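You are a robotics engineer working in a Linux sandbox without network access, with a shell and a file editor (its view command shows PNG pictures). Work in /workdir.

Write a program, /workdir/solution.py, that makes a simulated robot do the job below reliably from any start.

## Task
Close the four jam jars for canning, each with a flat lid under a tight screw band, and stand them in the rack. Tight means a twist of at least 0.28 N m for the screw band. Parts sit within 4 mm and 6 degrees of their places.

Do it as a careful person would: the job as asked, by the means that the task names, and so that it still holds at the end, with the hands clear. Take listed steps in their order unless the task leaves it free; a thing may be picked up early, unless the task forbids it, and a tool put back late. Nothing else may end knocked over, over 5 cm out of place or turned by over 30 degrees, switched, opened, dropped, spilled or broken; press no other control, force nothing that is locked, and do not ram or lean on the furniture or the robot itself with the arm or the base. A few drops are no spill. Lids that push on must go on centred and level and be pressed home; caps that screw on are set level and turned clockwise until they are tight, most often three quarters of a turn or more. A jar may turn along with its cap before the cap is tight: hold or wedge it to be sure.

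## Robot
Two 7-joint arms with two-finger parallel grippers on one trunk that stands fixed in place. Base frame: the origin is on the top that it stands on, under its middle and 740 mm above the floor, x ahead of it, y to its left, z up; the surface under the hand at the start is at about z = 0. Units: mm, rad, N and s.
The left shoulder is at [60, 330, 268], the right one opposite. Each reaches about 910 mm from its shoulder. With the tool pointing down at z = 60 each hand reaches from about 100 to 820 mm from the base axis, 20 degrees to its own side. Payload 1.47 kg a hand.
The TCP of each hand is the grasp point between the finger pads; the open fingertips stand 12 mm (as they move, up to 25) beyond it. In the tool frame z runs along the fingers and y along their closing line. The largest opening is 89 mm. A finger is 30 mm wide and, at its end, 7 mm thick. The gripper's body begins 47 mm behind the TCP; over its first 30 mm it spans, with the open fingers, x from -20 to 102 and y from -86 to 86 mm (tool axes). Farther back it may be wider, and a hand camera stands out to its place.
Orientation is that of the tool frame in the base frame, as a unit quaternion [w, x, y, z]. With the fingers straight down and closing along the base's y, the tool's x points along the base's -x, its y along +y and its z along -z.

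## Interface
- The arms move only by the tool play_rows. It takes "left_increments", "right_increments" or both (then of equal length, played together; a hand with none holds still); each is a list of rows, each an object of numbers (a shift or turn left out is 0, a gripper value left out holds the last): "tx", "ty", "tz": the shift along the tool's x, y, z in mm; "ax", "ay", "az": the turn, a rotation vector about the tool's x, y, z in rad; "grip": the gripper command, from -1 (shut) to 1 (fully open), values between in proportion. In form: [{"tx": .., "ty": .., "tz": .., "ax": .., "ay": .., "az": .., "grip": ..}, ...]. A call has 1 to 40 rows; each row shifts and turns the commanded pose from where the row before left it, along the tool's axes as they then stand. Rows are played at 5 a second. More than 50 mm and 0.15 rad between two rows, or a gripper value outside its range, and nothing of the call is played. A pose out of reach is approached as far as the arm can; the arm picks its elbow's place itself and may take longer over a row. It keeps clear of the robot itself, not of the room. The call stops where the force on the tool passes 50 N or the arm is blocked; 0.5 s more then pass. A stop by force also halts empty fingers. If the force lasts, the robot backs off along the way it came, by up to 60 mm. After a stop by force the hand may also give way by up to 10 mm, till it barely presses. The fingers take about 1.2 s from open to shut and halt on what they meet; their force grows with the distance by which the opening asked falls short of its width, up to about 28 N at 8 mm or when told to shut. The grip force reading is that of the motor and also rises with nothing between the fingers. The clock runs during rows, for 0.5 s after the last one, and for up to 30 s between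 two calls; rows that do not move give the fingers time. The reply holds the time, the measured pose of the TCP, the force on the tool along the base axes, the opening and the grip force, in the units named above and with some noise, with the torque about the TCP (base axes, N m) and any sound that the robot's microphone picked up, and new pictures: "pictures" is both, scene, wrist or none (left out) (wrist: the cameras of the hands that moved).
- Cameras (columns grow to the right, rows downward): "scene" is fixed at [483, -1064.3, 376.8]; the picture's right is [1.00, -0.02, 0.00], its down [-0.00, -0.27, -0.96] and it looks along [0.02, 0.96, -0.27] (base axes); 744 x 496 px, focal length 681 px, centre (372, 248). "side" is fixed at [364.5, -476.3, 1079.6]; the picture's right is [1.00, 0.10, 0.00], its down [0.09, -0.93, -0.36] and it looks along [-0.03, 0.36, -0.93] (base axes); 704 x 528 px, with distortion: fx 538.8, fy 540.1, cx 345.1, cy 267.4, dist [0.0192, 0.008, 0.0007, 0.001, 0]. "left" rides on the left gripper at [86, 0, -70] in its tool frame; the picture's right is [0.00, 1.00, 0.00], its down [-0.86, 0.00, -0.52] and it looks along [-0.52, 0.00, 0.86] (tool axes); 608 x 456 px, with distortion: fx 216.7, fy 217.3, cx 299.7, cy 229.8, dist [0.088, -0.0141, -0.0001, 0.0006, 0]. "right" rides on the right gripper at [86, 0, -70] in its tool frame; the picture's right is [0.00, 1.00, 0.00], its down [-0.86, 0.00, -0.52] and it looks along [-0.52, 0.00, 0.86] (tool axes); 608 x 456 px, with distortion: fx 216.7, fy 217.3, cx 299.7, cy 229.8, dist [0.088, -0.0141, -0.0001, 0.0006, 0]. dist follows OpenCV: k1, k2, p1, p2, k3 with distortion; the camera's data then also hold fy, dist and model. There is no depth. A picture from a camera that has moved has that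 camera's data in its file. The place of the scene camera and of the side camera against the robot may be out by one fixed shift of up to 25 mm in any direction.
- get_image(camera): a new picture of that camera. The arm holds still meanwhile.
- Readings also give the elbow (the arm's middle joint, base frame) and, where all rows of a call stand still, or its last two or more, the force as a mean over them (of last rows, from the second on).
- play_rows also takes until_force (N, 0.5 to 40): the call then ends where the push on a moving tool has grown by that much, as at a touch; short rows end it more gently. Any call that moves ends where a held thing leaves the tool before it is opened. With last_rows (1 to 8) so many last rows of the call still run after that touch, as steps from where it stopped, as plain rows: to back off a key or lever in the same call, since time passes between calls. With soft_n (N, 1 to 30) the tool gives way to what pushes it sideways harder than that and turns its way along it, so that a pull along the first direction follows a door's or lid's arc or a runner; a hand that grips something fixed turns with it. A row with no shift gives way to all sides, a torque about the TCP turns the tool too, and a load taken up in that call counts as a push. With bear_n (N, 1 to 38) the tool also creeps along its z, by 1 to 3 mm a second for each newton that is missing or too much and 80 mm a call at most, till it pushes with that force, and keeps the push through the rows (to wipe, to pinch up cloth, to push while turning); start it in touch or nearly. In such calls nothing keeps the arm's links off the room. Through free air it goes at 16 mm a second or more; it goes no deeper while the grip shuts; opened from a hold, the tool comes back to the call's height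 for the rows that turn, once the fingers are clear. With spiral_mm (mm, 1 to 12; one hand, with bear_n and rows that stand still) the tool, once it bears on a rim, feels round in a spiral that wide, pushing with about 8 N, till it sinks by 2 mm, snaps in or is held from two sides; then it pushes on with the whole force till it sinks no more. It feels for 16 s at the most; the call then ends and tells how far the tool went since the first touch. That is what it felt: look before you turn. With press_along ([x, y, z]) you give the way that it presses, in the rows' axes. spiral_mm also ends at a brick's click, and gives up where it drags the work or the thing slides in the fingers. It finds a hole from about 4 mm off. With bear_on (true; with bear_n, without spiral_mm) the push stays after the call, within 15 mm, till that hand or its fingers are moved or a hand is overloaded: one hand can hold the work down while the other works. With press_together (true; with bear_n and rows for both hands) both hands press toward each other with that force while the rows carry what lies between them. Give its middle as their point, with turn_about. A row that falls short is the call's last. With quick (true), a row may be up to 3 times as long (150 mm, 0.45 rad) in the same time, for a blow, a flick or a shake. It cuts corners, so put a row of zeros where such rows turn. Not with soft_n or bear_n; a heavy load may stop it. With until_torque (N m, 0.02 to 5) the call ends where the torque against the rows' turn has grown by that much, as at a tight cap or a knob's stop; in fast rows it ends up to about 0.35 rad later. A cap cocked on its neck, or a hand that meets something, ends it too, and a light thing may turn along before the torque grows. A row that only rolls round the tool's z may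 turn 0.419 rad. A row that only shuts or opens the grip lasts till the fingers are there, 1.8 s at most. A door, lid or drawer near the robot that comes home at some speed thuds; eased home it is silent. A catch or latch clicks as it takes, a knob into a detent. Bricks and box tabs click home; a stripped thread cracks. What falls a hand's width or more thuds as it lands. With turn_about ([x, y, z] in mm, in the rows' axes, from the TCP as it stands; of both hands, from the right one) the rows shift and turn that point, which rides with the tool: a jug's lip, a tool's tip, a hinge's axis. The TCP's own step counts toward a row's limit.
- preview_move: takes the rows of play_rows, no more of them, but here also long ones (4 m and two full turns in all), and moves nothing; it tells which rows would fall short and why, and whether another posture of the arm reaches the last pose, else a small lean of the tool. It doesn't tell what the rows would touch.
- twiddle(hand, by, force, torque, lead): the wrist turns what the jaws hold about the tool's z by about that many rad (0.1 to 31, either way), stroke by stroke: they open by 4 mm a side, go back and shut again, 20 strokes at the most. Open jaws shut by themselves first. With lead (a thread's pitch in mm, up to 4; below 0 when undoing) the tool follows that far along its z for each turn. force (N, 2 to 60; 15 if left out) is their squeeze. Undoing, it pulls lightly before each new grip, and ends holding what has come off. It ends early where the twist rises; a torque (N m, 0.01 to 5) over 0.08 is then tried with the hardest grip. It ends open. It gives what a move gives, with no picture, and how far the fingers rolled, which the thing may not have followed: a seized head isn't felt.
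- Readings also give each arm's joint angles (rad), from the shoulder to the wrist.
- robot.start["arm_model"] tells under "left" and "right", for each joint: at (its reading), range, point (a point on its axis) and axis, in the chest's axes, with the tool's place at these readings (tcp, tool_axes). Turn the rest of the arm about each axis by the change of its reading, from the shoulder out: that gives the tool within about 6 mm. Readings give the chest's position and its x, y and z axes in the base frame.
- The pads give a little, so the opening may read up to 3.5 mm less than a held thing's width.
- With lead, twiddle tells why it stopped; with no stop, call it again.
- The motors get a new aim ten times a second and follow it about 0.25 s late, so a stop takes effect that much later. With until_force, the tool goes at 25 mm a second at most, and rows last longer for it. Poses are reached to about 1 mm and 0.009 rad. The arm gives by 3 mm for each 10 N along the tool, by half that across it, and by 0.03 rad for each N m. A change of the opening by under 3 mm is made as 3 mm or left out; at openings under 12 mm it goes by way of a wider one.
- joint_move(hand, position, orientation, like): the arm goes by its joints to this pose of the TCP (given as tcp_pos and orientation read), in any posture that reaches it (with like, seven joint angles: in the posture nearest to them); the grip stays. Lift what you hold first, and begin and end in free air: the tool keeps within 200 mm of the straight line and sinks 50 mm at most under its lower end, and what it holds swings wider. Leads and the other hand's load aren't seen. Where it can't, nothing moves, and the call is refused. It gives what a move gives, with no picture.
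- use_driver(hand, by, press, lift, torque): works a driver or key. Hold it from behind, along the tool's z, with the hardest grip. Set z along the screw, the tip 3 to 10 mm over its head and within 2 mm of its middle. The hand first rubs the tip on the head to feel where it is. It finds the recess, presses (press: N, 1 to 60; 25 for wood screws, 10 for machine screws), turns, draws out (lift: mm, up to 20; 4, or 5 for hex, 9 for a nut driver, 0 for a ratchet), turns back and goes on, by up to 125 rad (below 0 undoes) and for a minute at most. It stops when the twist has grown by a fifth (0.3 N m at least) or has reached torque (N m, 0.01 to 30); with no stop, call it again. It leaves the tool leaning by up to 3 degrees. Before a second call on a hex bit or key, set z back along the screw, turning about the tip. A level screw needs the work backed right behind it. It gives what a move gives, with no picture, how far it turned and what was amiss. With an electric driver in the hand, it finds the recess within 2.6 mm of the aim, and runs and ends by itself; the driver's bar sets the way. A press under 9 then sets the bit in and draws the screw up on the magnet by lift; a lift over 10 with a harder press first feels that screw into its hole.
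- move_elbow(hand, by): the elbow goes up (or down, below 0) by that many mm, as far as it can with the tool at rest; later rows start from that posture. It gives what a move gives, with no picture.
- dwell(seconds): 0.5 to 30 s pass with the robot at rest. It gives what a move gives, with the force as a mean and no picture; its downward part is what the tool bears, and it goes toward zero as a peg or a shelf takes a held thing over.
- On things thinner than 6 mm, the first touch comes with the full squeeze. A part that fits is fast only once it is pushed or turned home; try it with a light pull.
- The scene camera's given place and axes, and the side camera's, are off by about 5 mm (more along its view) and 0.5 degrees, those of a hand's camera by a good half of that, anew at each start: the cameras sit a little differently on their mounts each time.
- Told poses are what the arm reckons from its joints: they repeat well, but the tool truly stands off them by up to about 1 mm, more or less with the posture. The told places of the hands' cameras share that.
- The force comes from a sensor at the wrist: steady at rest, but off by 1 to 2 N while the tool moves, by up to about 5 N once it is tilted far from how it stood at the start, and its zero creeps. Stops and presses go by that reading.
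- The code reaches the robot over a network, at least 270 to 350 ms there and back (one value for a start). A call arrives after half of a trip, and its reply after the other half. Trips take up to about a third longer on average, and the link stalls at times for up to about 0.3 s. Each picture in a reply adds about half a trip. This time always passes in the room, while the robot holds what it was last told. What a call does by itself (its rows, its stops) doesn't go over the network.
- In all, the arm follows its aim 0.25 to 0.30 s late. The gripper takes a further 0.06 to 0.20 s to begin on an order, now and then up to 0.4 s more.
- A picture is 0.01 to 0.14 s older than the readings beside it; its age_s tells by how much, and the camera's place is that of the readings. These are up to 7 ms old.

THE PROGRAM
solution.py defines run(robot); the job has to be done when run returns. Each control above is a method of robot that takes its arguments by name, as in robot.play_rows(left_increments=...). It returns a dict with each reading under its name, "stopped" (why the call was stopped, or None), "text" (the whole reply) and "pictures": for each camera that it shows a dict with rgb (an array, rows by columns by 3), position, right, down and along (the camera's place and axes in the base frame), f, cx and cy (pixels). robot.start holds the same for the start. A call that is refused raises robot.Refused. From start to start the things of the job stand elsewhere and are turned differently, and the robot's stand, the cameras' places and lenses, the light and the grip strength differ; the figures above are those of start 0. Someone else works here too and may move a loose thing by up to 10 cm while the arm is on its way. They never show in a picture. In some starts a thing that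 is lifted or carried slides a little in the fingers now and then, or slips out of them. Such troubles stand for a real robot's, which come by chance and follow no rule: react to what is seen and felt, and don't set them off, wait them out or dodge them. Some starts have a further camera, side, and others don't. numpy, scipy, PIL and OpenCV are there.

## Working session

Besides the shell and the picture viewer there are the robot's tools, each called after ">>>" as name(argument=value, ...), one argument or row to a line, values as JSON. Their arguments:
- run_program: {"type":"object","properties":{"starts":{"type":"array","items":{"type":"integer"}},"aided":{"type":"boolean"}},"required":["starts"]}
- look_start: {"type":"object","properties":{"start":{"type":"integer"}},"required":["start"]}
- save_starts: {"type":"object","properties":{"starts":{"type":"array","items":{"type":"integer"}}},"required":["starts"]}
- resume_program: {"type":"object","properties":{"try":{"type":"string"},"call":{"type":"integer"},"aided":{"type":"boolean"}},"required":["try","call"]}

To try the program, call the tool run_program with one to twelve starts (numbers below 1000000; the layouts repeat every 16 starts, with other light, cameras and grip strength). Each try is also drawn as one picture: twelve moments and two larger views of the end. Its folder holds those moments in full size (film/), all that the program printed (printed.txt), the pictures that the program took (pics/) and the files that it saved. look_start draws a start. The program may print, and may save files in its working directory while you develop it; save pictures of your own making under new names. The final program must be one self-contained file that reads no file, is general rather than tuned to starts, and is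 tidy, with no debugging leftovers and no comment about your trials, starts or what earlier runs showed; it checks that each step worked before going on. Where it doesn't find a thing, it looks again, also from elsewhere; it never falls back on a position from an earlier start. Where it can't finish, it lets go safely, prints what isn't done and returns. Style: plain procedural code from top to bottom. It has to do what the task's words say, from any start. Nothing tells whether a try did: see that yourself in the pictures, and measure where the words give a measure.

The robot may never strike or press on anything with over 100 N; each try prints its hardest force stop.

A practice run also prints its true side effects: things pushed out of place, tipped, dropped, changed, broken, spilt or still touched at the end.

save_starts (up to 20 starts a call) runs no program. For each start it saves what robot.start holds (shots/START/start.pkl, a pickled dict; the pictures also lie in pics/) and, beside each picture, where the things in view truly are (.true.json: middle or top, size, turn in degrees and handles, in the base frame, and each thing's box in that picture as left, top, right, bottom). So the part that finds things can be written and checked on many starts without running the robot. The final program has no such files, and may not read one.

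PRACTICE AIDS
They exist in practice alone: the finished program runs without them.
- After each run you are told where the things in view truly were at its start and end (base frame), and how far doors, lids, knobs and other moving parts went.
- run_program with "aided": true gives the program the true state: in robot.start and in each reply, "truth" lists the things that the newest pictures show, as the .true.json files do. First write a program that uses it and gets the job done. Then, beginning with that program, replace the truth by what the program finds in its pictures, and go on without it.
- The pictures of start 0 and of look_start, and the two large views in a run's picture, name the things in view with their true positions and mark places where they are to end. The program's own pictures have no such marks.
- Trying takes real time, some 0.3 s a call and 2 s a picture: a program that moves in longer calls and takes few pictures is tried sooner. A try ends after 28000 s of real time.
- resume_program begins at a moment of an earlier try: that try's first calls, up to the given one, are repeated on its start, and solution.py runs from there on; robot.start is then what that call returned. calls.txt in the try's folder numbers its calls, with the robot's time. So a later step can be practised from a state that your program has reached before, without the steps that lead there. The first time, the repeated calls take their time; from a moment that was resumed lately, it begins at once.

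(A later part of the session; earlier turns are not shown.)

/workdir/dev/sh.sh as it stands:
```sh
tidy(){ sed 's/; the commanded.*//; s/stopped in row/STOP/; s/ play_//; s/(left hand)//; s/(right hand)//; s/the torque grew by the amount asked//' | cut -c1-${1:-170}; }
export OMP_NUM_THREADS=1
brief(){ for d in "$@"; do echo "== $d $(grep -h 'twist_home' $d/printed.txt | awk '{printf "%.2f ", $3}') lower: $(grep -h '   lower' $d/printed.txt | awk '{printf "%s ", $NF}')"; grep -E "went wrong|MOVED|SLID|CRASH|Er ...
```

>>> run_program(
  starts=[4,6,15],
  aided=true,
)

```text
start 4: the program ran to its end; ended at 1866 s after 864 calls; force stops 0; side effects: jam lid1 on the floor; jam lid4 on the floor; picture: runs/021_start4/film.png
truly, at the start (base frame, mm): canning rack middle [387.0, 2.0, 27.0], turned 70.0 degrees; strawberry jam jar middle [210.0, 68.0, 38.0], turned 113.0 degrees; flat lid middle [110.0, 48.0, 22.0], turned 0.0 degrees; strawberry jam jar middle [574.0, 42.0, 38.0], turned 17.0 degrees; flat lid middle [690.0, 48.0, 22.0], turned 0.0 degrees; strawberry jam jar middle [94.0, -192.0, 38.0], turned -96.0 degrees; flat lid middle [110.0, -48.0, 22.0], turned 0.0 degrees; strawberry jam jar middle [605.0, -89.0, 38.0], turned -88.0 degrees; flat lid middle [690.0, -48.0, 22.0], turned 0.0 degrees; screw band middle [17.0, -96.0, 7.0], turned -99.0 degrees; screw band middle [763.0, 179.0, 7.0], turned 174.0 degrees; screw band middle [246.0, -204.0, 7.0], turned 133.0 degrees; screw band middle [807.0, -62.0, 7.0], turned -2.0 degrees; leaflet middle [441.0, 308.0, 133.0], turned -13.0 degrees
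truly, at the end (base frame, mm):

start 6: the program ran to its end; ended at 937 s after 432 calls; force stops 0; side effects: jam lid3 is still touched; picture: runs/021_start6/film.png
truly, at the start (base frame, mm): canning rack middle [287.0, 60.0, 27.0], turned 154.0 degrees; strawberry jam jar middle [688.0, 380.0, 38.0], turned -164.0 degrees; flat lid middle [522.0, 242.0, 22.0], turned -135.0 degrees; strawberry jam jar middle [196.0, -115.0, 38.0], turned -2.0 degrees; flat lid middle [112.0, -168.0, 22.0], turned -135.0 degrees; strawberry jam jar middle [372.0, 257.0, 38.0], turned -102.0 degrees; flat lid middle [454.0, 310.0, 22.0], turned -135.0 degrees; strawberry jam jar middle [-95.0, -195.0, 38.0], turned -146.0 degrees; flat lid middle [44.0, -100.0, 22.0], turned -135.0 degrees; screw band middle [595.0, 144.0, 7.0], turned -54.0 degrees; screw band middle [236.0, -306.0, 7.0], turned 157.0 degrees; screw band middle [484.0, 407.0, 7.0], turned 69.0 degrees; screw band middle [145.0, -229.0, 7.0], turned -4.0 degrees; leaflet middle [548.0, -164.0, 133.0], turned -137.0 degrees
truly, at the end (base frame, mm): canning rack middle [287.0, 60.0, 27.0], turned 154.0 degrees; strawberry jam jar middle [688.0, 380.0, 38.0], turned -164.0 degrees; flat lid middle [373.0, 257.0, 76.0], turned -117.0 degrees; strawberry jam jar middle [196.0, -115.0, 38.0], turned -2.0 degrees; flat lid middle [-94.0, -196.0, 76.0], turned -70.0 degrees; strawberry jam jar middle [372.0, 258.0, 38.0], turned -102.0 degrees; flat lid middle [599.0, 160.0, 236.0], turned 97.0 degrees; strawberry jam jar middle [-95.0, -195.0, 38.0], turned -146.0 degrees; flat lid middle [197.0, -115.0, 76.0], turned -32.0 degrees; screw band middle [595.0, 144.0, 7.0], turned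 -54.0 degrees; screw band middle [236.0, -306.0, 7.0], turned 157.0 degrees; screw band middle [484.0, 407.0, 7.0], turned 69.0 degrees; screw band middle [145.0, -229.0, 7.0], turned -4.0 degrees; leaflet middle [548.0, -164.0, 133.0], turned -137.0 degrees

start 15: the program ran to its end; ended at 721 s after 360 calls; force stops 0; side effects: jam lid3 on the floor; jam lid2 is still touched; picture: runs/021_start15/film.png
truly, at the start (base frame, mm): canning rack middle [378.0, 71.0, 27.0], turned -77.0 degrees; strawberry jam jar middle [544.0, -77.0, 38.0], turned 126.0 degrees; flat lid middle [690.0, -48.0, 22.0], turned 180.0 degrees; strawberry jam jar middle [179.0, -133.0, 38.0], turned -169.0 degrees; flat lid middle [110.0, -48.0, 22.0], turned 180.0 degrees; strawberry jam jar middle [568.0, 141.0, 38.0], turned -157.0 degrees; flat lid middle [690.0, 48.0, 22.0], turned 180.0 degrees; strawberry jam jar middle [356.0, -159.0, 38.0], turned 102.0 degrees; flat lid middle [110.0, 48.0, 22.0], turned 180.0 degrees; screw band middle [804.0, -53.0, 7.0], turned 9.0 degrees; screw band middle [-11.0, -119.0, 7.0], turned -21.0 degrees; screw band middle [772.0, 152.0, 7.0], turned -146.0 degrees; screw band middle [59.0, 148.0, 7.0], turned -162.0 degrees; leaflet middle [396.0, -326.0, 133.0], turned 179.0 degrees
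truly, at the end (base frame, mm): canning rack middle [378.0, 71.0, 27.0], turned -77.0 degrees; strawberry jam jar middle [544.0, -76.0, 38.0], turned 127.0 degrees; flat lid middle [355.0, -159.0, 76.0], turned -119.0 degrees; strawberry jam jar middle [179.0, -133.0, 38.0], turned -169.0 degrees; flat lid middle [601.0, 158.0, 276.0], turned -59.0 degrees; strawberry jam jar middle [567.0, 140.0, 38.0], turned -157.0 degrees; flat lid middle [216.0, 486.0, -738.0], turned -76.0 degrees; strawberry jam jar middle [356.0, -159.0, 38.0], turned 102.0 degrees; flat lid middle [545.0, -76.0, 76.0], turned 134.0 degrees; screw band middle [804.0, -53.0, 7.0], turned 9.0 degrees; screw band middle [-11.0, -119.0, 7.0], turned -21.0 degrees; screw band middle [772.0, 152.0, 7.0], turned -146.0 degrees; screw band middle [59.0, 148.0, 7.0], turned -162.0 degrees; leaflet middle [396.0, -326.0, 133.0], turned 179.0 degrees
```

```bash
cd /workdir; . dev/sh.sh; cat runs/021_*/printed.txt | grep -E "^TAKE|force3.5|   lower|SIDE|pin jar.* 78|wrong|hold|SLID" | tidy 170
```

```text
TAKE right lid[689. -51.  25.] 0.0 (real 88)
   hold [ 0.9 -0.1 11.4] by [ 0.8 -0.1  0. ] lean 0.000 [('lid', array([ 1.2,  0.5, 13.7]), 0, -119.0)]
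  [58] r x13 force3.5 t=109.5 p=[356.2, -159.5, 89.6] yaw=154 F=[-0.4, -0.1, 0.1] Tz=0.0 w=52.9 STOP 8 : F
   lower [ 355.3 -159.5   78.3] -> -0.1
   pin jar [ 355.6 -160.1   78.3] by [ 0.3 -0.6  0. ] [('lid', [355.0, -159.0, 76.0], 0, -119.0), ('jar', [356.0, -159.0, 38.0], 0, 102.0)]
TAKE left lid[689.  45.  25.] 0.0 (real 132)
   hold [ 0.8 -0.3 11.6] by [ 0.6 -0.3  0. ] lean 0.000 [('lid', array([ 0.6, -0.8, 14.7]), 0, -155.0)]
  [78] l x13 force3.5 t=146.2 p=[543.2, -76.2, 97.8] yaw=-54 F=[-0.6, 0.1, 0.8] Tz=-0.01 w=52.2 STOP 4 : F
   lower [543.4 -76.7  78.3] -> 7.9
   SIDE [0.45, -0.89] torque [-0.04, -0.02, -0.01] [-1.1, 0.6, 2.4]
   hold [ 1.3  0.1 11.6] by [0.5 0.4 0. ] lean 0.000 [('lid', array([ 1.8,  0. , 15.1]), 0, -141.0)]
  [89] l x13 force3.5 t=161.1 p=[543.6, -76.7, 97.1] yaw=-40 F=[-0.3, -0.3, 0.7] Tz=0.0 w=52.2 STOP 4 : F
   lower [543.7 -77.5  78.3] -> 7.2
   SIDE [0.98, -0.2] torque [-0.01, -0.05, 0.0] [-1.2, 0.4, 1.9]
   hold [ 0.9 -0.1 11.6] by [-0.4 -0.2 -0. ] lean 0.000 [('lid', array([ 1. , -0.6, 14.2]), 0, -141.0)]
  [100] l x13 force3.5 t=176.2 p=[543.9, -77.4, 97.1] yaw=-40 F=[0.2, -0.8, 0.4] Tz=0.0 w=52.2 STOP 4 : F
   lower [544.4 -77.4  78.3] -> 7.2
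   SIDE [0.93, 0.37] torque [0.02, -0.05, -0.02] [-1.0, 0.2, 2.1]
   hold [ 0.5  0.2 11.6] by [-0.3  0.3  0. ] lean 0.000 [('lid', array([ 1.4,  0.3, 14.9]), 0, -141.0)]
  [111] l x13 force3.5 t=191.2 p=[544.1, -76.9, 97.0] yaw=-40 F=[-0.9, -0.3, 1.0] Tz=-0.01 w=52.2 STOP 5 : F
   lower [544.8 -76.7  78.3] -> 7.1
   SIDE [0.2, -0.98] torque [-0.05, -0.01, -0.01] [-1.4, -1.5, 2.0]
A step went wrong: the lid does not go down onto its jar
TAKE right lid[110.  48.  25.] 0.0 (real 241)
   hold [-0.5  0.5 11.3] by [-0.7  0.5  0. ] lean 0.000 [('lid', array([ 1.1,  0.2, 13.3]), 0, 134.0)]
  [135] r x13 force3.5 t=237.5 p=[544.5, -75.1, 89.3] yaw=28 F=[-0.2, -0.5, 0.7] Tz=0.0 w=52.9 STOP 10 : F
   lower [543.7 -76.3  78.3] -> -0.3
   pin jar [544.4 -76.9  78.3] by [ 0.7 -0.6  0. ] [('jar', [544.0, -76.0, 38.0], 0, 127.0), ('lid', [545.0, -76.0, 76.0], 0, 134.0)]
TAKE left lid[110. -48.  25.] -0.2 (real 293)
A step went wrong: the lid slipped in the left hand
TAKE left lid[110. -48.  25.] -0.2 (real 578)
   hold [-0.6 -0.  11.5] by [-0.3 -0.   0.1] lean -0.200 [('lid', array([ 0.7, -0.4, 13.9]), 0, 172.0)]
  [256] l x13 force3.5 t=535.0 p=[570.6, 139.4, 97.6] yaw=-20 F=[-0.5, -0.2, 0.7] Tz=-0.02 w=52.5 STOP 4 : F
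   lower [567.8 140.1  78.3] -> 8.1
   SIDE [0.97, -0.24] torque [-0.01, -0.04, 0.01] [0.5, 1.2, 2.0]
   hold [-0.  -0.4 11.4] by [ 0.5 -0.3 -0.1] lean -0.200 [('lid', array([ 0.4, -0.6, 14.5]), 0, 172.0)]
  [267] l x13 force3.5 t=549.8 p=[570.8, 138.9, 97.5] yaw=-20 F=[0.4, -0.4, 0.4] Tz=-0.01 w=52.5 STOP 4 : F
   lower [568.3 139.6  78.3] -> 8.0
   SIDE [0.98, 0.2] torque [0.01, -0.05, -0.01] [1.2, -1.4, 2.1]
   hold [-0.6 -0.1 11.5] by [-0.5  0.3  0.1] lean -0.200 [('lid', array([ 1. , -0.1, 14.4]), 0, 172.0)]
  [278] l x13 force3.5 t=564.5 p=[571.4, 138.8, 97.5] yaw=-20 F=[-0.3, -0.8, 0.6] Tz=-0.02 w=52.5 STOP 3 : F
   lower [568.7 139.8  78.3] -> 8.0
   SIDE [0.71, -0.71] torque [-0.03, -0.03, 0.02] [0.8, -1.7, 2.0]
   hold [ 0.   0.1 11.4] by [ 0.6  0.2 -0.1] lean -0.200 [('lid', array([ 1.2,  0. , 14.4]), 0, 172.0)]
  [289] l x13 force3.5 t=579.4 p=[571.1, 138.9, 97.3] yaw=-20 F=[0.1, -0.6, 0.4] Tz=-0.02 w=52.5 STOP 4 : F
   lower [568.6 139.3  78.3] -> 7.8
   SIDE [0.78, 0.62] torque [0.04, -0.05, 0.0] [0.5, 0.5, 2.3]
A step went wrong: the lid does not go down onto its jar
TAKE right lid[689. -48.  25.] 0.0 (real 79)
   hold [ 0.1 -0.6 11.5] by [ 0.4 -0.6 -0. ] lean 0.000 [('lid', array([-0.3, -0.6, 14.3]), 0, -28.0)]
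  [51] r x13 force3.5 t=95.5 p=[605.5, -90.0, 98.3] yaw=24 F=[-0.2, 0.0, 0.3] Tz=0.0 w=52.4 STOP 3 : F
   lower [605.4 -89.8  78.3] -> 8.5
   SIDE [0.57, 0.82] torque [0.1, -0.07, 0.0] [-0.6, 0.6, 1.1]
   hold [-0.3 -0.6 11.5] by [-0.5 -0.   0. ] lean 0.000 [('lid', array([-0.9, -0.1, 14.4]), 0, -28.0)]
  [62] r x13 force3.5 t=110.0 p=[606.3, -89.2, 97.8] yaw=24 F=[-0.2, 0.4, 1.0] Tz=-0.01 w=52.4 STOP 4 : F
   lower [605.7 -89.1  78.3] -> 8.0
   SIDE [0.71, 0.71] torque [0.04, -0.04, 0.01] [-1.1, 0.1, 2.6]
   hold [ 0.1 -0.5 11.5] by [ 0.5  0.1 -0. ] lean 0.000 [('lid', array([-0.4, -0.7, 14.1]), 0, -28.0)]
  [73] r x13 force3.5 t=124.9 p=[606.6, -89.0, 97.5] yaw=24 F=[0.0, 0.2, 0.9] Tz=-0.01 w=52.4 STOP 4 : F
   lower [606.2 -88.8  78.3] -> 7.7
   SIDE [-0.51, 0.86] torque [0.05, 0.03, 0.0] [-0.7, -0.2, 2.6]
   hold [-0.2 -0.4 11.5] by [-0.3  0.1 -0. ] lean 0.000 [('lid', array([-0.1, -0.8, 14. ]), 0, -28.0)]
  [84] r x13 force3.5 t=139.6 p=[606.4, -89.2, 97.4] yaw=24 F=[-0.3, 0.1, 0.9] Tz=-0.01 w=52.4 STOP 4 : F
   lower [605.4 -88.6  78.3] -> 7.6
   SIDE [0.29, -0.96] torque [-0.1, -0.03, 0.0] [0.0, -0.5, 2.9]
A step went wrong: the lid does not go down onto its jar
TAKE left lid[689.  48.  25.] 0.0 (real 198)
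   hold [ 1.2 -0.2 11.7] by [ 1.1 -0.2  0. ] lean 0.000 [('lid', array([-0.1,  0.8, 14.9]), 0, 14.0)]
  [107] l x13 force3.5 t=181.2 p=[604.6, -89.2, 97.3] yaw=-38 F=[0.0, 0.5, 0.6] Tz=0.02 w=52.4 STOP 5 : F
   lower [605.6 -89.6  78.3] -> 7.3
   SIDE [-0.75, 0.25] torque [0.01, 0.03, 0.0] [-0.4, 1.0, 2.2]
   hold [ 1.1 -0.5 11.7] by [-0.1 -0.3  0. ] lean 0.000 [('lid', array([ 0.1, -0.4, 14.5]), 0, 14.0)]
  [118] l x13 force3.5 t=196.2 p=[604.3, -88.8, 97.8] yaw=-38 F=[-0.3, 0.9, 1.0] Tz=0.01 w=52.0 STOP 4 : F
   lower [604.8 -89.3  78.3] -> 7.8
   SIDE [0.95, 0.32] torque [0.03, -0.09, 0.01] [0.7, 1.7, 2.1]
   hold [ 1.1 -0.3 11.7] by [0.  0.3 0. ] lean 0.000 [('lid', array([ 0.1,  0.3, 14.5]), 0, 18.0)]
  [129] l x13 force3.5 t=211.1 p=[604.3, -89.6, 97.7] yaw=-38 F=[-0.8, 0.8, 1.1] Tz=0.03 w=52.0 STOP 5 : F
   lower [605.5 -89.5  78.3] -> 7.7
   SIDE [0.14, -0.99] torque [-0.07, -0.01, 0.0] [-1.6, -0.1, 2.0]
   hold [ 0.6 -0.3 11.7] by [-0.5 -0.1  0. ] lean 0.000 [('lid', array([-0.2,  0.2, 14.1]), 0, 18.0)]
  [140] l x13 force3.5 t=226.3 p=[605.6, -90.0, 97.5] yaw=-38 F=[-0.5, 1.0, 1.0] Tz=0.02 w=52.0 STOP 5 : F
   lower [605.8 -89.8  78.3] -> 7.5
   SIDE [0.58, -0.81] torque [-0.07, -0.05, -0.01] [-0.2, 0.7, 2.0]
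A step went wrong: the lid does not go down onto its jar
TAKE right lid[113.  48.  25.] 0.2 (real 328)
A step went wrong: the lid slipped in the right hand
TAKE left lid[110. -48.  25.] 0.0 (real 451)
A step went wrong: the lid slipped in the left hand
TAKE left lid[686. 102.   5.] 0.0 (real 815)
   SLID [ 1.5 -0.7 17.7] by [ 1.6 -0.7 -0.1] lean -0.050 []
  [313] l x13 force3.5 t=645.2 p=[605.0, -88.7, 97.4] yaw=-93 F=[0.2, 1.3, 0.8] Tz=0.02 w=52.4 STOP 9 : F
   lower [605.6 -89.4  78.3] -> 1.4
   pin jar [605.  -87.9  78.3] by [-0.6  1.4  0. ] []
TAKE right lid[113.  48.  25.] 0.2 (real 861)
   hold [ 1.6 -0.5 11.5] by [ 0.9 -0.5  0.2] lean 0.200 []
  [333] r x13 force3.5 t=681.3 p=[209.7, 65.2, 97.7] yaw=69 F=[-0.3, -1.0, -0.6] Tz=0.01 w=52.0 STOP 3 : F
   lower [210.8  68.9  78.3] -> 8.4
   SIDE [-0.96, -0.29] torque [-0.03, 0.1, 0.01] [-1.1, 0.5, 0.1]
   hold [ 1.  -0.4 11.4] by [-0.6  0.  -0.1] lean 0.200 []
  [344] r x13 force3.5 t=696.1 p=[210.0, 65.1, 97.7] yaw=69 F=[-0.1, -1.1, -0.2] Tz=-0.01 w=52.0 STOP 3 : F
   lower [210.4  68.2  78.3] -> 8.4
   SIDE [-0.45, -0.89] torque [-0.04, 0.02, 0.01] [-0.3, -1.2, 1.2]
   hold [ 1.5 -0.3 11.5] by [0.5 0.1 0.1] lean 0.200 []
  [355] r x13 force3.5 t=711.0 p=[209.6, 64.0, 97.3] yaw=69 F=[-0.1, -1.2, -0.7] Tz=-0.01 w=52.0 STOP 3 : F
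   lower [210.2  67.6  78.3] -> 8.0
   SIDE [0.71, -0.71] torque [-0.03, -0.03, 0.0] [1.8, -0.2, 0.5]
   hold [ 1.2 -0.2 11.5] by [-0.4  0.2 -0.1] lean 0.200 []
  [366] r x13 force3.5 t=725.8 p=[209.6, 64.4, 97.7] yaw=69 F=[0.3, -1.0, -1.0] Tz=0.01 w=52.0 STOP 3 : F
   lower [210.9  67.   78.3] -> 8.4
   SIDE [-0.73, 0.69] torque [0.16, 0.17, 0.04] [-2.3, -0.8, 2.3]
A step went wrong: the lid does not go down onto its jar
A step went wrong: the lid slipped in the right hand
TAKE left lid[110. -48.  25.] 0.2 (real 1626)
   hold [-0.1 -0.3 11.3] by [ 0.2 -0.3  0. ] lean 0.200 []
  [557] l x13 force3.5 t=1181.9 p=[213.8, 67.3, 97.3] yaw=175 F=[-0.1, 0.3, 1.1] Tz=0.03 w=52.4 STOP 3 : F
   lower [211.5  67.1  78.3] -> 7.9
   SIDE [0.37, 0.93] torque [0.05, -0.02, 0.0] [-0.9, 1.4, 3.7]
   hold [ 0.9 -0.9 11.5] by [ 1.1 -0.6  0.2] lean 0.200 []
  [568] l x13 force3.5 t=1197.3 p=[215.9, 67.6, 96.9] yaw=175 F=[0.2, 0.3, 1.7] Tz=0.05 w=52.4 STOP 4 : F
   lower [211.8  67.9  78.3] -> 7.5
   SIDE [-0.75, 0.5] torque [0.02, 0.03, 0.0] [-0.1, -0.1, 3.0]
   hold [-0.2 -1.  11.3] by [-1.1 -0.1 -0.2] lean 0.200 []
  [579] l x13 force3.5 t=1211.8 p=[212.9, 68.6, 98.6] yaw=175 F=[-0.4, -0.3, 1.4] Tz=0.05 w=52.4 STOP 3 : F
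   lower [210.5  68.4  78.3] -> 9.2
   SIDE [-0.78, -0.62] torque [-0.04, 0.05, 0.01] [0.0, -0.2, 2.1]
   hold [ 0.2 -0.6 11.4] by [0.4 0.4 0.1] lean 0.200 []
  [590] l x13 force3.5 t=1226.2 p=[211.9, 68.5, 97.8] yaw=175 F=[-0.3, 1.1, 1.3] Tz=0.04 w=52.4 STOP 3 : F
   lower [209.8  68.4  78.3] -> 8.4
   SIDE [-0.5, 0.0] torque [0.0, 0.02, 0.0] [-1.2, 1.7, 3.6]
A step went wrong: the lid does not go down onto its jar
A step went wrong: the left arm was stopped on its way
A step went wrong: the left arm was stopped on its way
A step went wrong: the left arm was stopped on its way
A step went wrong: the lid slipped in the left hand
TAKE left lid[ 320. -186.    5.] 0.0 (real 2738)
   hold [-1.5 -1.6 17.9] by [-1.1 -1.6  0. ] lean 0.000 []
  [861] l x13 force3.5 t=1862.1 p=[208.4, 68.7, 96.0] yaw=-171 F=[-0.3, 0.8, 1.4] Tz=0.03 w=53.2 STOP 9 : F
   lower [210.5  68.1  78.3] -> -0.2
   pin jar [209.4  68.2  78.3] by [-1.1  0.1  0. ] []
TAKE left lid[521. 240.  25.] 0.0 (real 114)
   hold [-0.9 -0.6 11.7] by [-0.3 -0.6 -0. ] lean 0.000 [('lid', array([-1.1, -0.6, 13.5]), 0, -110.0)]
  [68] l x13 force3.5 t=131.2 p=[374.7, 256.8, 98.0] yaw=-14 F=[-0.2, 0.0, 0.8] Tz=0.0 w=52.6 STOP 4 : F
   lower [373.5 257.3  78.3] -> 8.0
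   SIDE [0.0, 0.75] torque [0.03, 0.0, 0.0] [-0.9, 0.1, 2.7]
   hold [-0.3 -0.8 11.7] by [ 0.6 -0.2  0. ] lean 0.000 [('lid', array([-0.8, -0.1, 13.7]), 0, -109.0)]
  [79] l x13 force3.5 t=145.8 p=[373.8, 257.2, 97.8] yaw=-13 F=[0.1, -0.5, 0.6] Tz=-0.01 w=52.6 STOP 4 : F
   lower [373.2 258.   78.3] -> 7.8
   SIDE [0.62, 0.78] torque [0.05, -0.04, 0.0] [-0.5, -0.1, 2.4]
   hold [ 0.2 -0.9 11.7] by [ 0.5 -0.1  0. ] lean 0.000 [('lid', array([-0.9, -0. , 13.9]), 0, -110.0)]
  [90] l x13 force3.5 t=160.3 p=[373.6, 257.2, 97.9] yaw=-13 F=[-0.1, -0.1, 0.6] Tz=0.0 w=52.3 STOP 4 : F
   lower [373.7 258.4  78.3] -> 7.9
   SIDE [0.51, -0.86] torque [-0.05, -0.03, 0.0] [-0.2, -1.1, 3.3]
   hold [-0.1 -1.  11.7] by [-0.3 -0.1  0. ] lean 0.000 [('lid', array([-0.2, -0.7, 13.9]), 0, -110.0)]
  [101] l x13 force3.5 t=174.8 p=[374.1, 257.4, 98.4] yaw=-13 F=[0.2, 0.3, 0.3] Tz=0.01 w=52.3 STOP 3 : F
   lower [374.  258.1  78.3] -> 8.4
   SIDE [0.64, 0.77] torque [0.06, -0.05, 0.0] [0.4, 0.8, 1.4]
A step went wrong: the lid does not go down onto its jar
TAKE left lid[455. 309.  25.] 0.0 (real 227)
A step went wrong: the lid slipped in the left hand
TAKE left lid[455. 309.  25.] 0.0 (real 594)
   hold [ 0.3 -1.  11.1] by [ 0.5 -1.   0. ] lean 0.000 [('lid', array([-0.5, -0.6, 14.3]), 1, -131.0)]
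A step went wrong: the jar is not where it was
TAKE right lid[ 44. -99.  25.] -0.2 (real 884)
   hold [ 0.1 -0.3 11.1] by [ 0.8 -0.3 -0.2] lean -0.200 [('lid', array([ 0.8, -0.2, 13.4]), 0, -32.0)]
  [340] r x13 force3.5 t=732.3 p=[198.0, -112.9, 89.2] yaw=58 F=[-0.3, -0.2, 0.7] Tz=-0.01 w=52.6 STOP 9 : F
   lower [ 196.1 -115.1   78.3] -> 0.0
   pin jar [ 195.9 -115.2   78.3] by [-0.2 -0.   0. ] [('jar', [196.0, -115.0, 38.0], 0, -2.0), ('lid', [197.0, -115.0, 76.0], 0, -32.0)]
TAKE right lid[ 110.5 -168.1   25. ] -0.4 (real 986)
   hold [ 1.9  0.3 10.1] by [ 2.1  0.3 -0.9] lean -0.400 [('lid', array([ 0.8,  0.1, 12.9]), 1, -70.0)]
  [357] r x13 force3.5 t=761.5 p=[-96.8, -193.1, 88.8] yaw=138 F=[-0.3, -0.2, 0.4] Tz=0.01 w=52.6 STOP 8 : F
   lower [ -95.5 -194.2   78.3] -> 0.5
   pin jar [ -94.  -196.4   78.3] by [ 1.6 -2.2  0. ] [('lid', [-94.0, -196.0, 76.0], 0, -70.0), ('jar', [-95.0, -195.0, 38.0], 0, -146.0)]
A step went wrong: the lid lies off centre
```

```bash
cd /workdir; ls; diff -r parts /tmp/parts_020
```

```text
dev
parts
pics
runs
shots
solution.py
start0
tools_common.py
view
diff -r parts/p10_head.py /tmp/parts_020/p10_head.py
31c31
< DEPTH = {"jar": -26.0, "lid": 11.5, "band": 8.5}
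---
> DEPTH = {"jar": -26.0, "lid": 17.0, "band": 8.5}
36,38c36
< PITCH, JAR_WEIGHT = 4.7, 2.3
< # The twist that a band has to bear, and the one that is aimed at.
< TIGHT, FIRM = 0.28, 0.41
---
> PITCH, TIGHT, JAR_WEIGHT = 4.7, 0.28, 2.3
45c43
< NUDGE = {"jar": -2.0, "lid": 0.8, "band": 1.3}
---
> NUDGE = {"jar": -2.0, "lid": -1.0, "band": 1.3}
diff -r parts/p60_handle.py /tmp/parts_020/p60_handle.py
106,107c106
<     floor = LID_ON_JAR - HEIGHT["lid"] if kind == "lid" and thing["top"][2] > HEIGHT["jar"] else 0
<     low[2] = max(low[2], floor + tip_length(2 * RADIUS[kind]) * np.cos(lean) + 15 * abs(np.sin(lean)) - 0.2)
---
>     low[2] = max(low[2], tip_length(2 * RADIUS[kind]) * np.cos(lean) + 15 * abs(np.sin(lean)) - 0.2)
diff -r parts/p70_job.py /tmp/parts_020/p70_job.py
107c107
<     for _ in range(4):
---
>     for _ in range(3):
117c117
<                 if greatest > FIRM or loaded == 5:
---
>                 if greatest > 1.45 * TIGHT or loaded == 5:
119c119
<         if greatest > FIRM:
---
>         if greatest > 1.2 * TIGHT:
148c148
<     if twist < 1.1 * TIGHT:
---
>     if twist < 1.05 * TIGHT:
```

```bash
cd /workdir; wc -l parts/*; cat parts/p10_head* parts/p15_read* parts/p30_move*
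```

```text
  158 parts/p10_head.py
   26 parts/p15_read.py
  145 parts/p20_kin.py
  207 parts/p25_clear.py
  115 parts/p30_move.py
  132 parts/p40_cam.py
   51 parts/p45_room.py
   80 parts/p50_rack.py
   56 parts/p55_things.py
  102 parts/p58_look.py
  156 parts/p59_survey.py
  293 parts/p60_handle.py
  244 parts/p70_job.py
   81 parts/p90_run.py
 1846 total
"""Close four jam jars with flat lids and screw bands and stand them in the rack.

The hand cameras find the things. Each jar gets a lid and then a band, which is
run down while the jar stands on the table. One hand then lifts the jar by its
band into the other hand, twists the band tight and lowers the jar into the rack.
Lengths are in mm, angles in rad, forces in N and torques in N m.
"""
import contextlib
import itertools

import cv2
import numpy as np
from scipy import ndimage
from scipy.optimize import least_squares
from scipy.sparse.csgraph import dijkstra
from scipy.spatial import Delaunay
from scipy.spatial.distance import cdist
from scipy.spatial.transform import Rotation

HANDS = ("left", "right")
OTHER = {"left": "right", "right": "left"}
MIRROR = {"left": -1.0, "right": 1.0}
UP = np.array([0.0, 0.0, 1.0])
FULL_OPENING = 89.0
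ARM_GAP = 16.0

# For each kind of thing: its size, how far its top lies beyond the TCP when
# it is held, and the openings that take it in and that hold it.
RADIUS = {"jar": 29.0, "lid": 26.5, "band": 30.5}
HEIGHT = {"jar": 76.0, "lid": 5.0, "band": 14.5}
DEPTH = {"jar": -26.0, "lid": 11.5, "band": 8.5}
OPEN = {"jar": 76.0, "lid": 70.0, "band": 76.0}
SHUT = {"jar": 0.0, "lid": 50.0, "band": 0.0}
# Heights of a lid's top and a band's top.
LID_ON_STAND, LID_ON_JAR, BAND_ON_JAR, BAND_HOME = 25.0, 78.3, 85.5, 80.5
PITCH, JAR_WEIGHT = 4.7, 2.3
# The twist that a band has to bear, and the one that is aimed at.
TIGHT, FIRM = 0.28, 0.41
# The TCP's height when a thing is carried, the longest turn in one go, and
# how far below its top the second hand holds a jar.
HOVER = {"jar": 200.0, "lid": 135.0, "band": 135.0}
STROKE = 4.8
HOLD_BELOW = 48.5
# How far a thing that has caught on its way down is shifted toward the side on which it rests.
NUDGE = {"jar": -2.0, "lid": 0.8, "band": 1.3}
# The greatest tilt of a band in the fingers that can be put right on the way.
SLIGHT = 0.15

# The rims that show in a picture: the mix of colours that falls outward across
# each, its radius, and how far below the top its near and its far half lie.
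# Then the share of them that has to fit.
RIMS = {"jar": (((-1, 0, 1), 26.0, 8.5, 2.0), ((1, 0, -1), 22.3, 0.0, 3.5)),
        "lid": (((-1, 2.25, -1), 26.55, 2.0, 0.0),),
        "held lid": (((-1, 2.1, -1), 26.35, 1.0, 0.0),),
        "upturned lid": (((-1, 2, -1), 21.3, 3.0, 0.0), ((1, -2, 1), 25.65, 3.0, 3.0)),
        "band": (((-1, 0, 1), 30.25, 1.4, 0.6), ((1, 0, -1), 22.0, 0.6, 0.9)),
        "upturned band": (((-1, 0, 1), 30.25, 1.4, 0.6), ((1, 0, -1), 22.0, 13.5, 14.0))}
SURE = {"jar": 0.4, "lid": 0.55, "band": 0.55}
# How much a level thing in the fingers seems to be tilted, as the camera sees its rounded edge aslant.
SEEMING_TILT = {"lid": 0.009, "band": -0.01}
# The colour that marks a thing, and rings (weight, depth below the top, inner
# and outer radius) in which that colour speaks for it or against it.
MARKS = {"jar": ("jam", ((0.4, 9, 0, 22), (0.3, 35, 0, 22), (0.35, 62, 0, 22), (-0.5, 9, 31, 40))),
         "lid": ("gold", ((1.0, 0, 0, 24), (-1.0, 0, 29, 35))),
         "band": ("steel", ((1.0, 0, 23.5, 28.5), (-0.7, 0, 0, 18), (-0.7, 0, 34, 40)))}

# The rack's rings and the dark dots in them, from the middle of its plate; its handles lie along x.
RINGS = 45.0 * np.array([[1, 1, 0], [-1, 1, 0], [-1, -1, 0], [1, -1, 0]])
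DOTS = (RINGS[:, None] + RINGS * 12 / 45).reshape(-1, 3) + 8.0 * UP
PLATE_TOP, RING_TOP = 8.0, 40.0

# How far a jar has come, and the height of its top then.
BARE, LIDDED, BANDED, TIGHTENED, RACKED = range(5)
JAR_TOPS = (HEIGHT["jar"], LID_ON_JAR, BAND_HOME + 2, BAND_HOME, BAND_HOME + PLATE_TOP)
NEXT_PART = {BARE: "lid", LIDDED: "band"}
# The part of the table that is searched; beyond it the arms keep high.
WORK_MIDDLE, WORK_REACH = np.array([350.0, 0.0, 0.0]), 720.0
# Places from which the left hand surveys the table; the right one uses their mirror images.
LOOKOUTS = ((230, 140), (560, 220), (330, 400), (680, 60), (170, 100), (420, 60), (540, 420), (250, 220), (600, 160))
# How many steps may go wrong, and how often the whole table is searched in vain, before the job is given up.
PATIENCE, SEARCHES = 24, 4

# Capsules (link, end, end, radius) round the right arm with all joints at zero,
# from its shoulder. The left arm is its mirror image.
ARM_CAPSULES = (
    (0, (0, 0, -250), (0, 0, -20), 55), (0, (-75, 0, -245), (-75, 0, -245), 25),
    (2, (0, -10, 0), (0, 72, 0), 52), (2, (0, 75, 50), (0, 75, 105), 50),
    (3, (0, 5, 105), (0, 0, 225), 52), (3, (52, 25, 293), (52, -70, 293), 52),
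    (4, (12, -66, 335), (-25, -62, 375), 46), (4, (-25, 0, 380), (-25, 0, 485), 44),
    (5, (-25, -35, 510), (-25, -72, 580), 34), (5, (-25, -62, 635), (-25, 15, 635), 44),
    (6, (-60, 0, 640), (-95, 0, 630), 47), (6, (-101, 0, 670), (-101, 0, 735), 41),
)
# Postures that are tried, as a swing of the elbow and a roll of the forearm.
USUAL = ((0.0, 0.0), (0.6, 0.0), (-0.6, 0.0))
UNUSUAL = ((1.0, 0.0), (-1.0, 0.0), (0.0, 2.7), (0.0, -2.7), (0.6, 2.4), (-0.6, -2.4), (0.4, -2.6), (-0.4, 2.6))
JOINT_WEIGHTS = np.array([1, 1, 1, 1, 0.6, 0.6, 0.3])
# The camera post that stands between the arms.
POST_CAPSULES = (
    (0, (0, 0, 15), (0, 0, 50), 47), (0, (-15, 0, 120), (-190, 0, 760), 23),
    (0, (-85, -20, 94), (48, -15, 94), 18), (0, (-85, 20, 94), (48, 15, 94), 18),
)
# Corners of the leaflet's sheet: along its foot, toward its back, up.
SHEET = np.array([[-210, -96, 0], [210, -96, 0], [210, 38, 265], [-210, 38, 265]], float)

state = {}
chance = np.random.default_rng(0)


class Trouble(Exception):
    """A step did not work out as planned."""


# ---------------------------------------------------------------- geometry

def wrap(angle):
    return (angle + np.pi) % (2 * np.pi) - np.pi


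def heading(angle):
    angle = np.asarray(angle, float)
    return np.stack([np.cos(angle), np.sin(angle), np.zeros_like(angle)], -1)


def bearing(vector):
    return np.arctan2(vector[..., 1], vector[..., 0])


def length(vector):
    return np.linalg.norm(vector, axis=-1)


def apart(a, b):
    """Level distance between places."""
    return length((a - b)[..., :2])


def at_height(place, z):
    return np.array([place[0], place[1], z], float)


def turn(rotation_vector):
    return Rotation.from_rotvec(rotation_vector).as_matrix()


def turn_vector(axes):
    return Rotation.from_matrix(axes).as_rotvec()


def tool_down(yaw, lean=0.0, toward=0.0):
    """Tool axes with the camera on the side yaw and the fingers leaning toward a bearing."""
    x = heading(yaw)
    return turn(lean * np.cross(heading(toward), UP)) @ np.stack([x, np.cross(x, UP), -UP], 1)


def tip_length(opening):
    """How far the fingertips stand beyond the TCP; they swing on links of 55 mm."""
    return np.sqrt(55.0 ** 2 - (35.5 - (FULL_OPENING - opening) / 2) ** 2) - 30.0


# ---------------------------------------------------------------- readings

def call(control, **arguments):
    """Use one of the robot's controls and keep its readings."""
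    reply = getattr(state["robot"], control)(**arguments)
    if "left_tcp_pos" in reply:
        state["reading"] = reply
    return reply


def place_of(hand):
    return np.array(state["reading"][hand + "_tcp_pos"], float)


def axes_of(hand):
    return Rotation.from_quat(np.roll(state["reading"][hand + "_orientation"], -1)).as_matrix()


def joints(hand):
    return np.array(state["reading"][hand + "_joint angles"], float)


def opening_of(hand):
    return min(state["reading"][hand + "_gripper_width"], FULL_OPENING)


# ---------------------------------------------------------------- moving

def handle(thing):
    """The kind of part by which a thing is held: a closed jar hangs from its band."""
    return "band" if thing["stage"] >= BANDED else thing["kind"]


def gripping(hand, kind):
    """Whether the fingers stand as wide as such a thing."""
    return max(2 * RADIUS[kind] - 3.5, SHUT[kind] + 1.3) < opening_of(hand) < 2 * RADIUS[kind] + 2


def settle(hand, reply, place, axes):
    """Note the pose from which the hand's next rows start, and see that its load is still there."""
    arrived = not reply["stopped"] and length(place_of(hand) - place) < 8
    state["aims"][hand] = (place, axes) if arrived else (place_of(hand), axes_of(hand))
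    hold = state["holds"][hand]
    if hold and (abs(opening_of(hand) - hold["width"]) > 2.2 or not gripping(hand, handle(hold["thing"]))):
        raise Trouble(f"the {hold['thing']['kind']} slipped in the {hand} hand")
    if not arrived and not reply["stopped"]:
        raise Trouble(f"the {hand} hand fell short")
    return arrived


def rows_along(axes, shift, spin, count, pivot):
    """Rows that shift a point of the tool evenly while the tool turns about it."""
    swing = pivot - turn(spin / count) @ pivot
    steps = [(*((axes @ turn(spin * k / count)).T @ shift / count + swing), *(spin / count)) for k in range(count)]
    return [dict(zip(("tx", "ty", "tz", "ax", "ay", "az"), map(float, step))) for step in steps]


def slide(hand, place, axes=None, step=30.0, **stops):
    """Move the tool in a straight line. False where it is stopped on the way."""
    start, start_axes = state["aims"][hand]
    axes = start_axes if axes is None else axes
    spin = turn_vector(start_axes.T @ axes)
    count = min(int(max(length(place - start) / step, length(spin) / 0.12)) + 1, 40)
    rows = rows_along(start_axes, place - start, spin, count, np.zeros(3))
    return settle(hand, call("play_rows", **{hand + "_increments": rows}, **stops), place, axes)


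def glide(hand, place, axes=None, step=30.0):
    """Move the tool in a straight line on which nothing should be in its way."""
    if not slide(hand, place, axes, step):
        raise Trouble(f"the {hand} hand was stopped on its way")


def rise(hand, z, step=20.0):
    place = state["aims"][hand][0]
    if place[2] < z - 1:
        glide(hand, at_height(place, z), step=step)


def screw(hand, angle, sink, step, pivot, **stops):
    """Roll the tool clockwise about a point while it sinks. False where it is stopped on the way."""
    (place, axes), pivot = state["aims"][hand], pivot * [1, 0, 0]
    rows = rows_along(axes, -sink * UP, angle * UP, min(int(np.ceil(abs(angle) / step)), 40), pivot)
    reply = call("play_rows", **{hand + "_increments": rows}, **stops)
    end = axes @ turn(angle * UP)
    return settle(hand, reply, place - sink * UP + axes @ pivot - end @ pivot, end)


def grip(hand, opening):
    """Drive the fingers toward an opening and give the one that they reach."""
    call("play_rows", **{hand + "_increments": [{"grip": float(2 * opening / FULL_OPENING - 1)}]})
    return opening_of(hand)


def swing(hand, posture, halvings=3):
    """Move the joints to a posture, in parts where the wrist swings far or the robot refuses. False where that fails."""
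    start, (places, axes, _) = joints(hand), forward(hand, posture)
    steady = np.abs(np.linspace(start[5], posture[5], 20)).min() > 0.4 and abs(posture[4] - start[4]) < 0.8
    if steady or not halvings or np.abs(posture - start)[:6].max() < 0.6:
        try:
            reply = call("joint_move", hand=hand, position=places[0].tolist(), like=posture.tolist(),
                         orientation=np.roll(Rotation.from_matrix(axes[0]).as_quat(), 1).tolist())
            if not settle(hand, reply, places[0], axes[0]):
                raise Trouble(f"the {hand} arm was stopped on its way")
            return np.abs(joints(hand) - posture).max() < 1
        except state["robot"].Refused:
            if not halvings:
                return False
    return swing(hand, (start + posture) / 2, halvings - 1) and swing(hand, posture, halvings - 1)


def travel(hand, goal):
    """Take the arm to a posture by joint moves that keep clear of everything. False where there is no way."""
    barred = []
    if np.abs(joints(hand) - goal).max() < 0.05 and length(forward(hand, goal)[0][0] - state["aims"][hand][0]) < 1:
        return True
    for _ in range(3):
        route = find_route(hand, joints(hand), goal, balls_now(OTHER[hand]), barred)
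        if route is None:
            break
        for posture in route:
            if not swing(hand, posture):
                barred.append((joints(hand), posture))
                break
        else:
            return True
    return False


def rest(hand):
    """Fold an arm out of the way; the other one makes room first where it has to."""
    if np.abs(joints(hand) - state["rests"][hand]).max() > 0.15 and not travel(hand, state["rests"][hand]):
        if not all(travel(arm, state["rests"][arm]) for arm in (OTHER[hand], hand)):
            raise Trouble(f"the {hand} arm cannot get out of the way")


def resting(hand):
    """The balls round an arm in its folded posture."""
    return arm_balls(hand, state["rests"][hand], FULL_OPENING)
```

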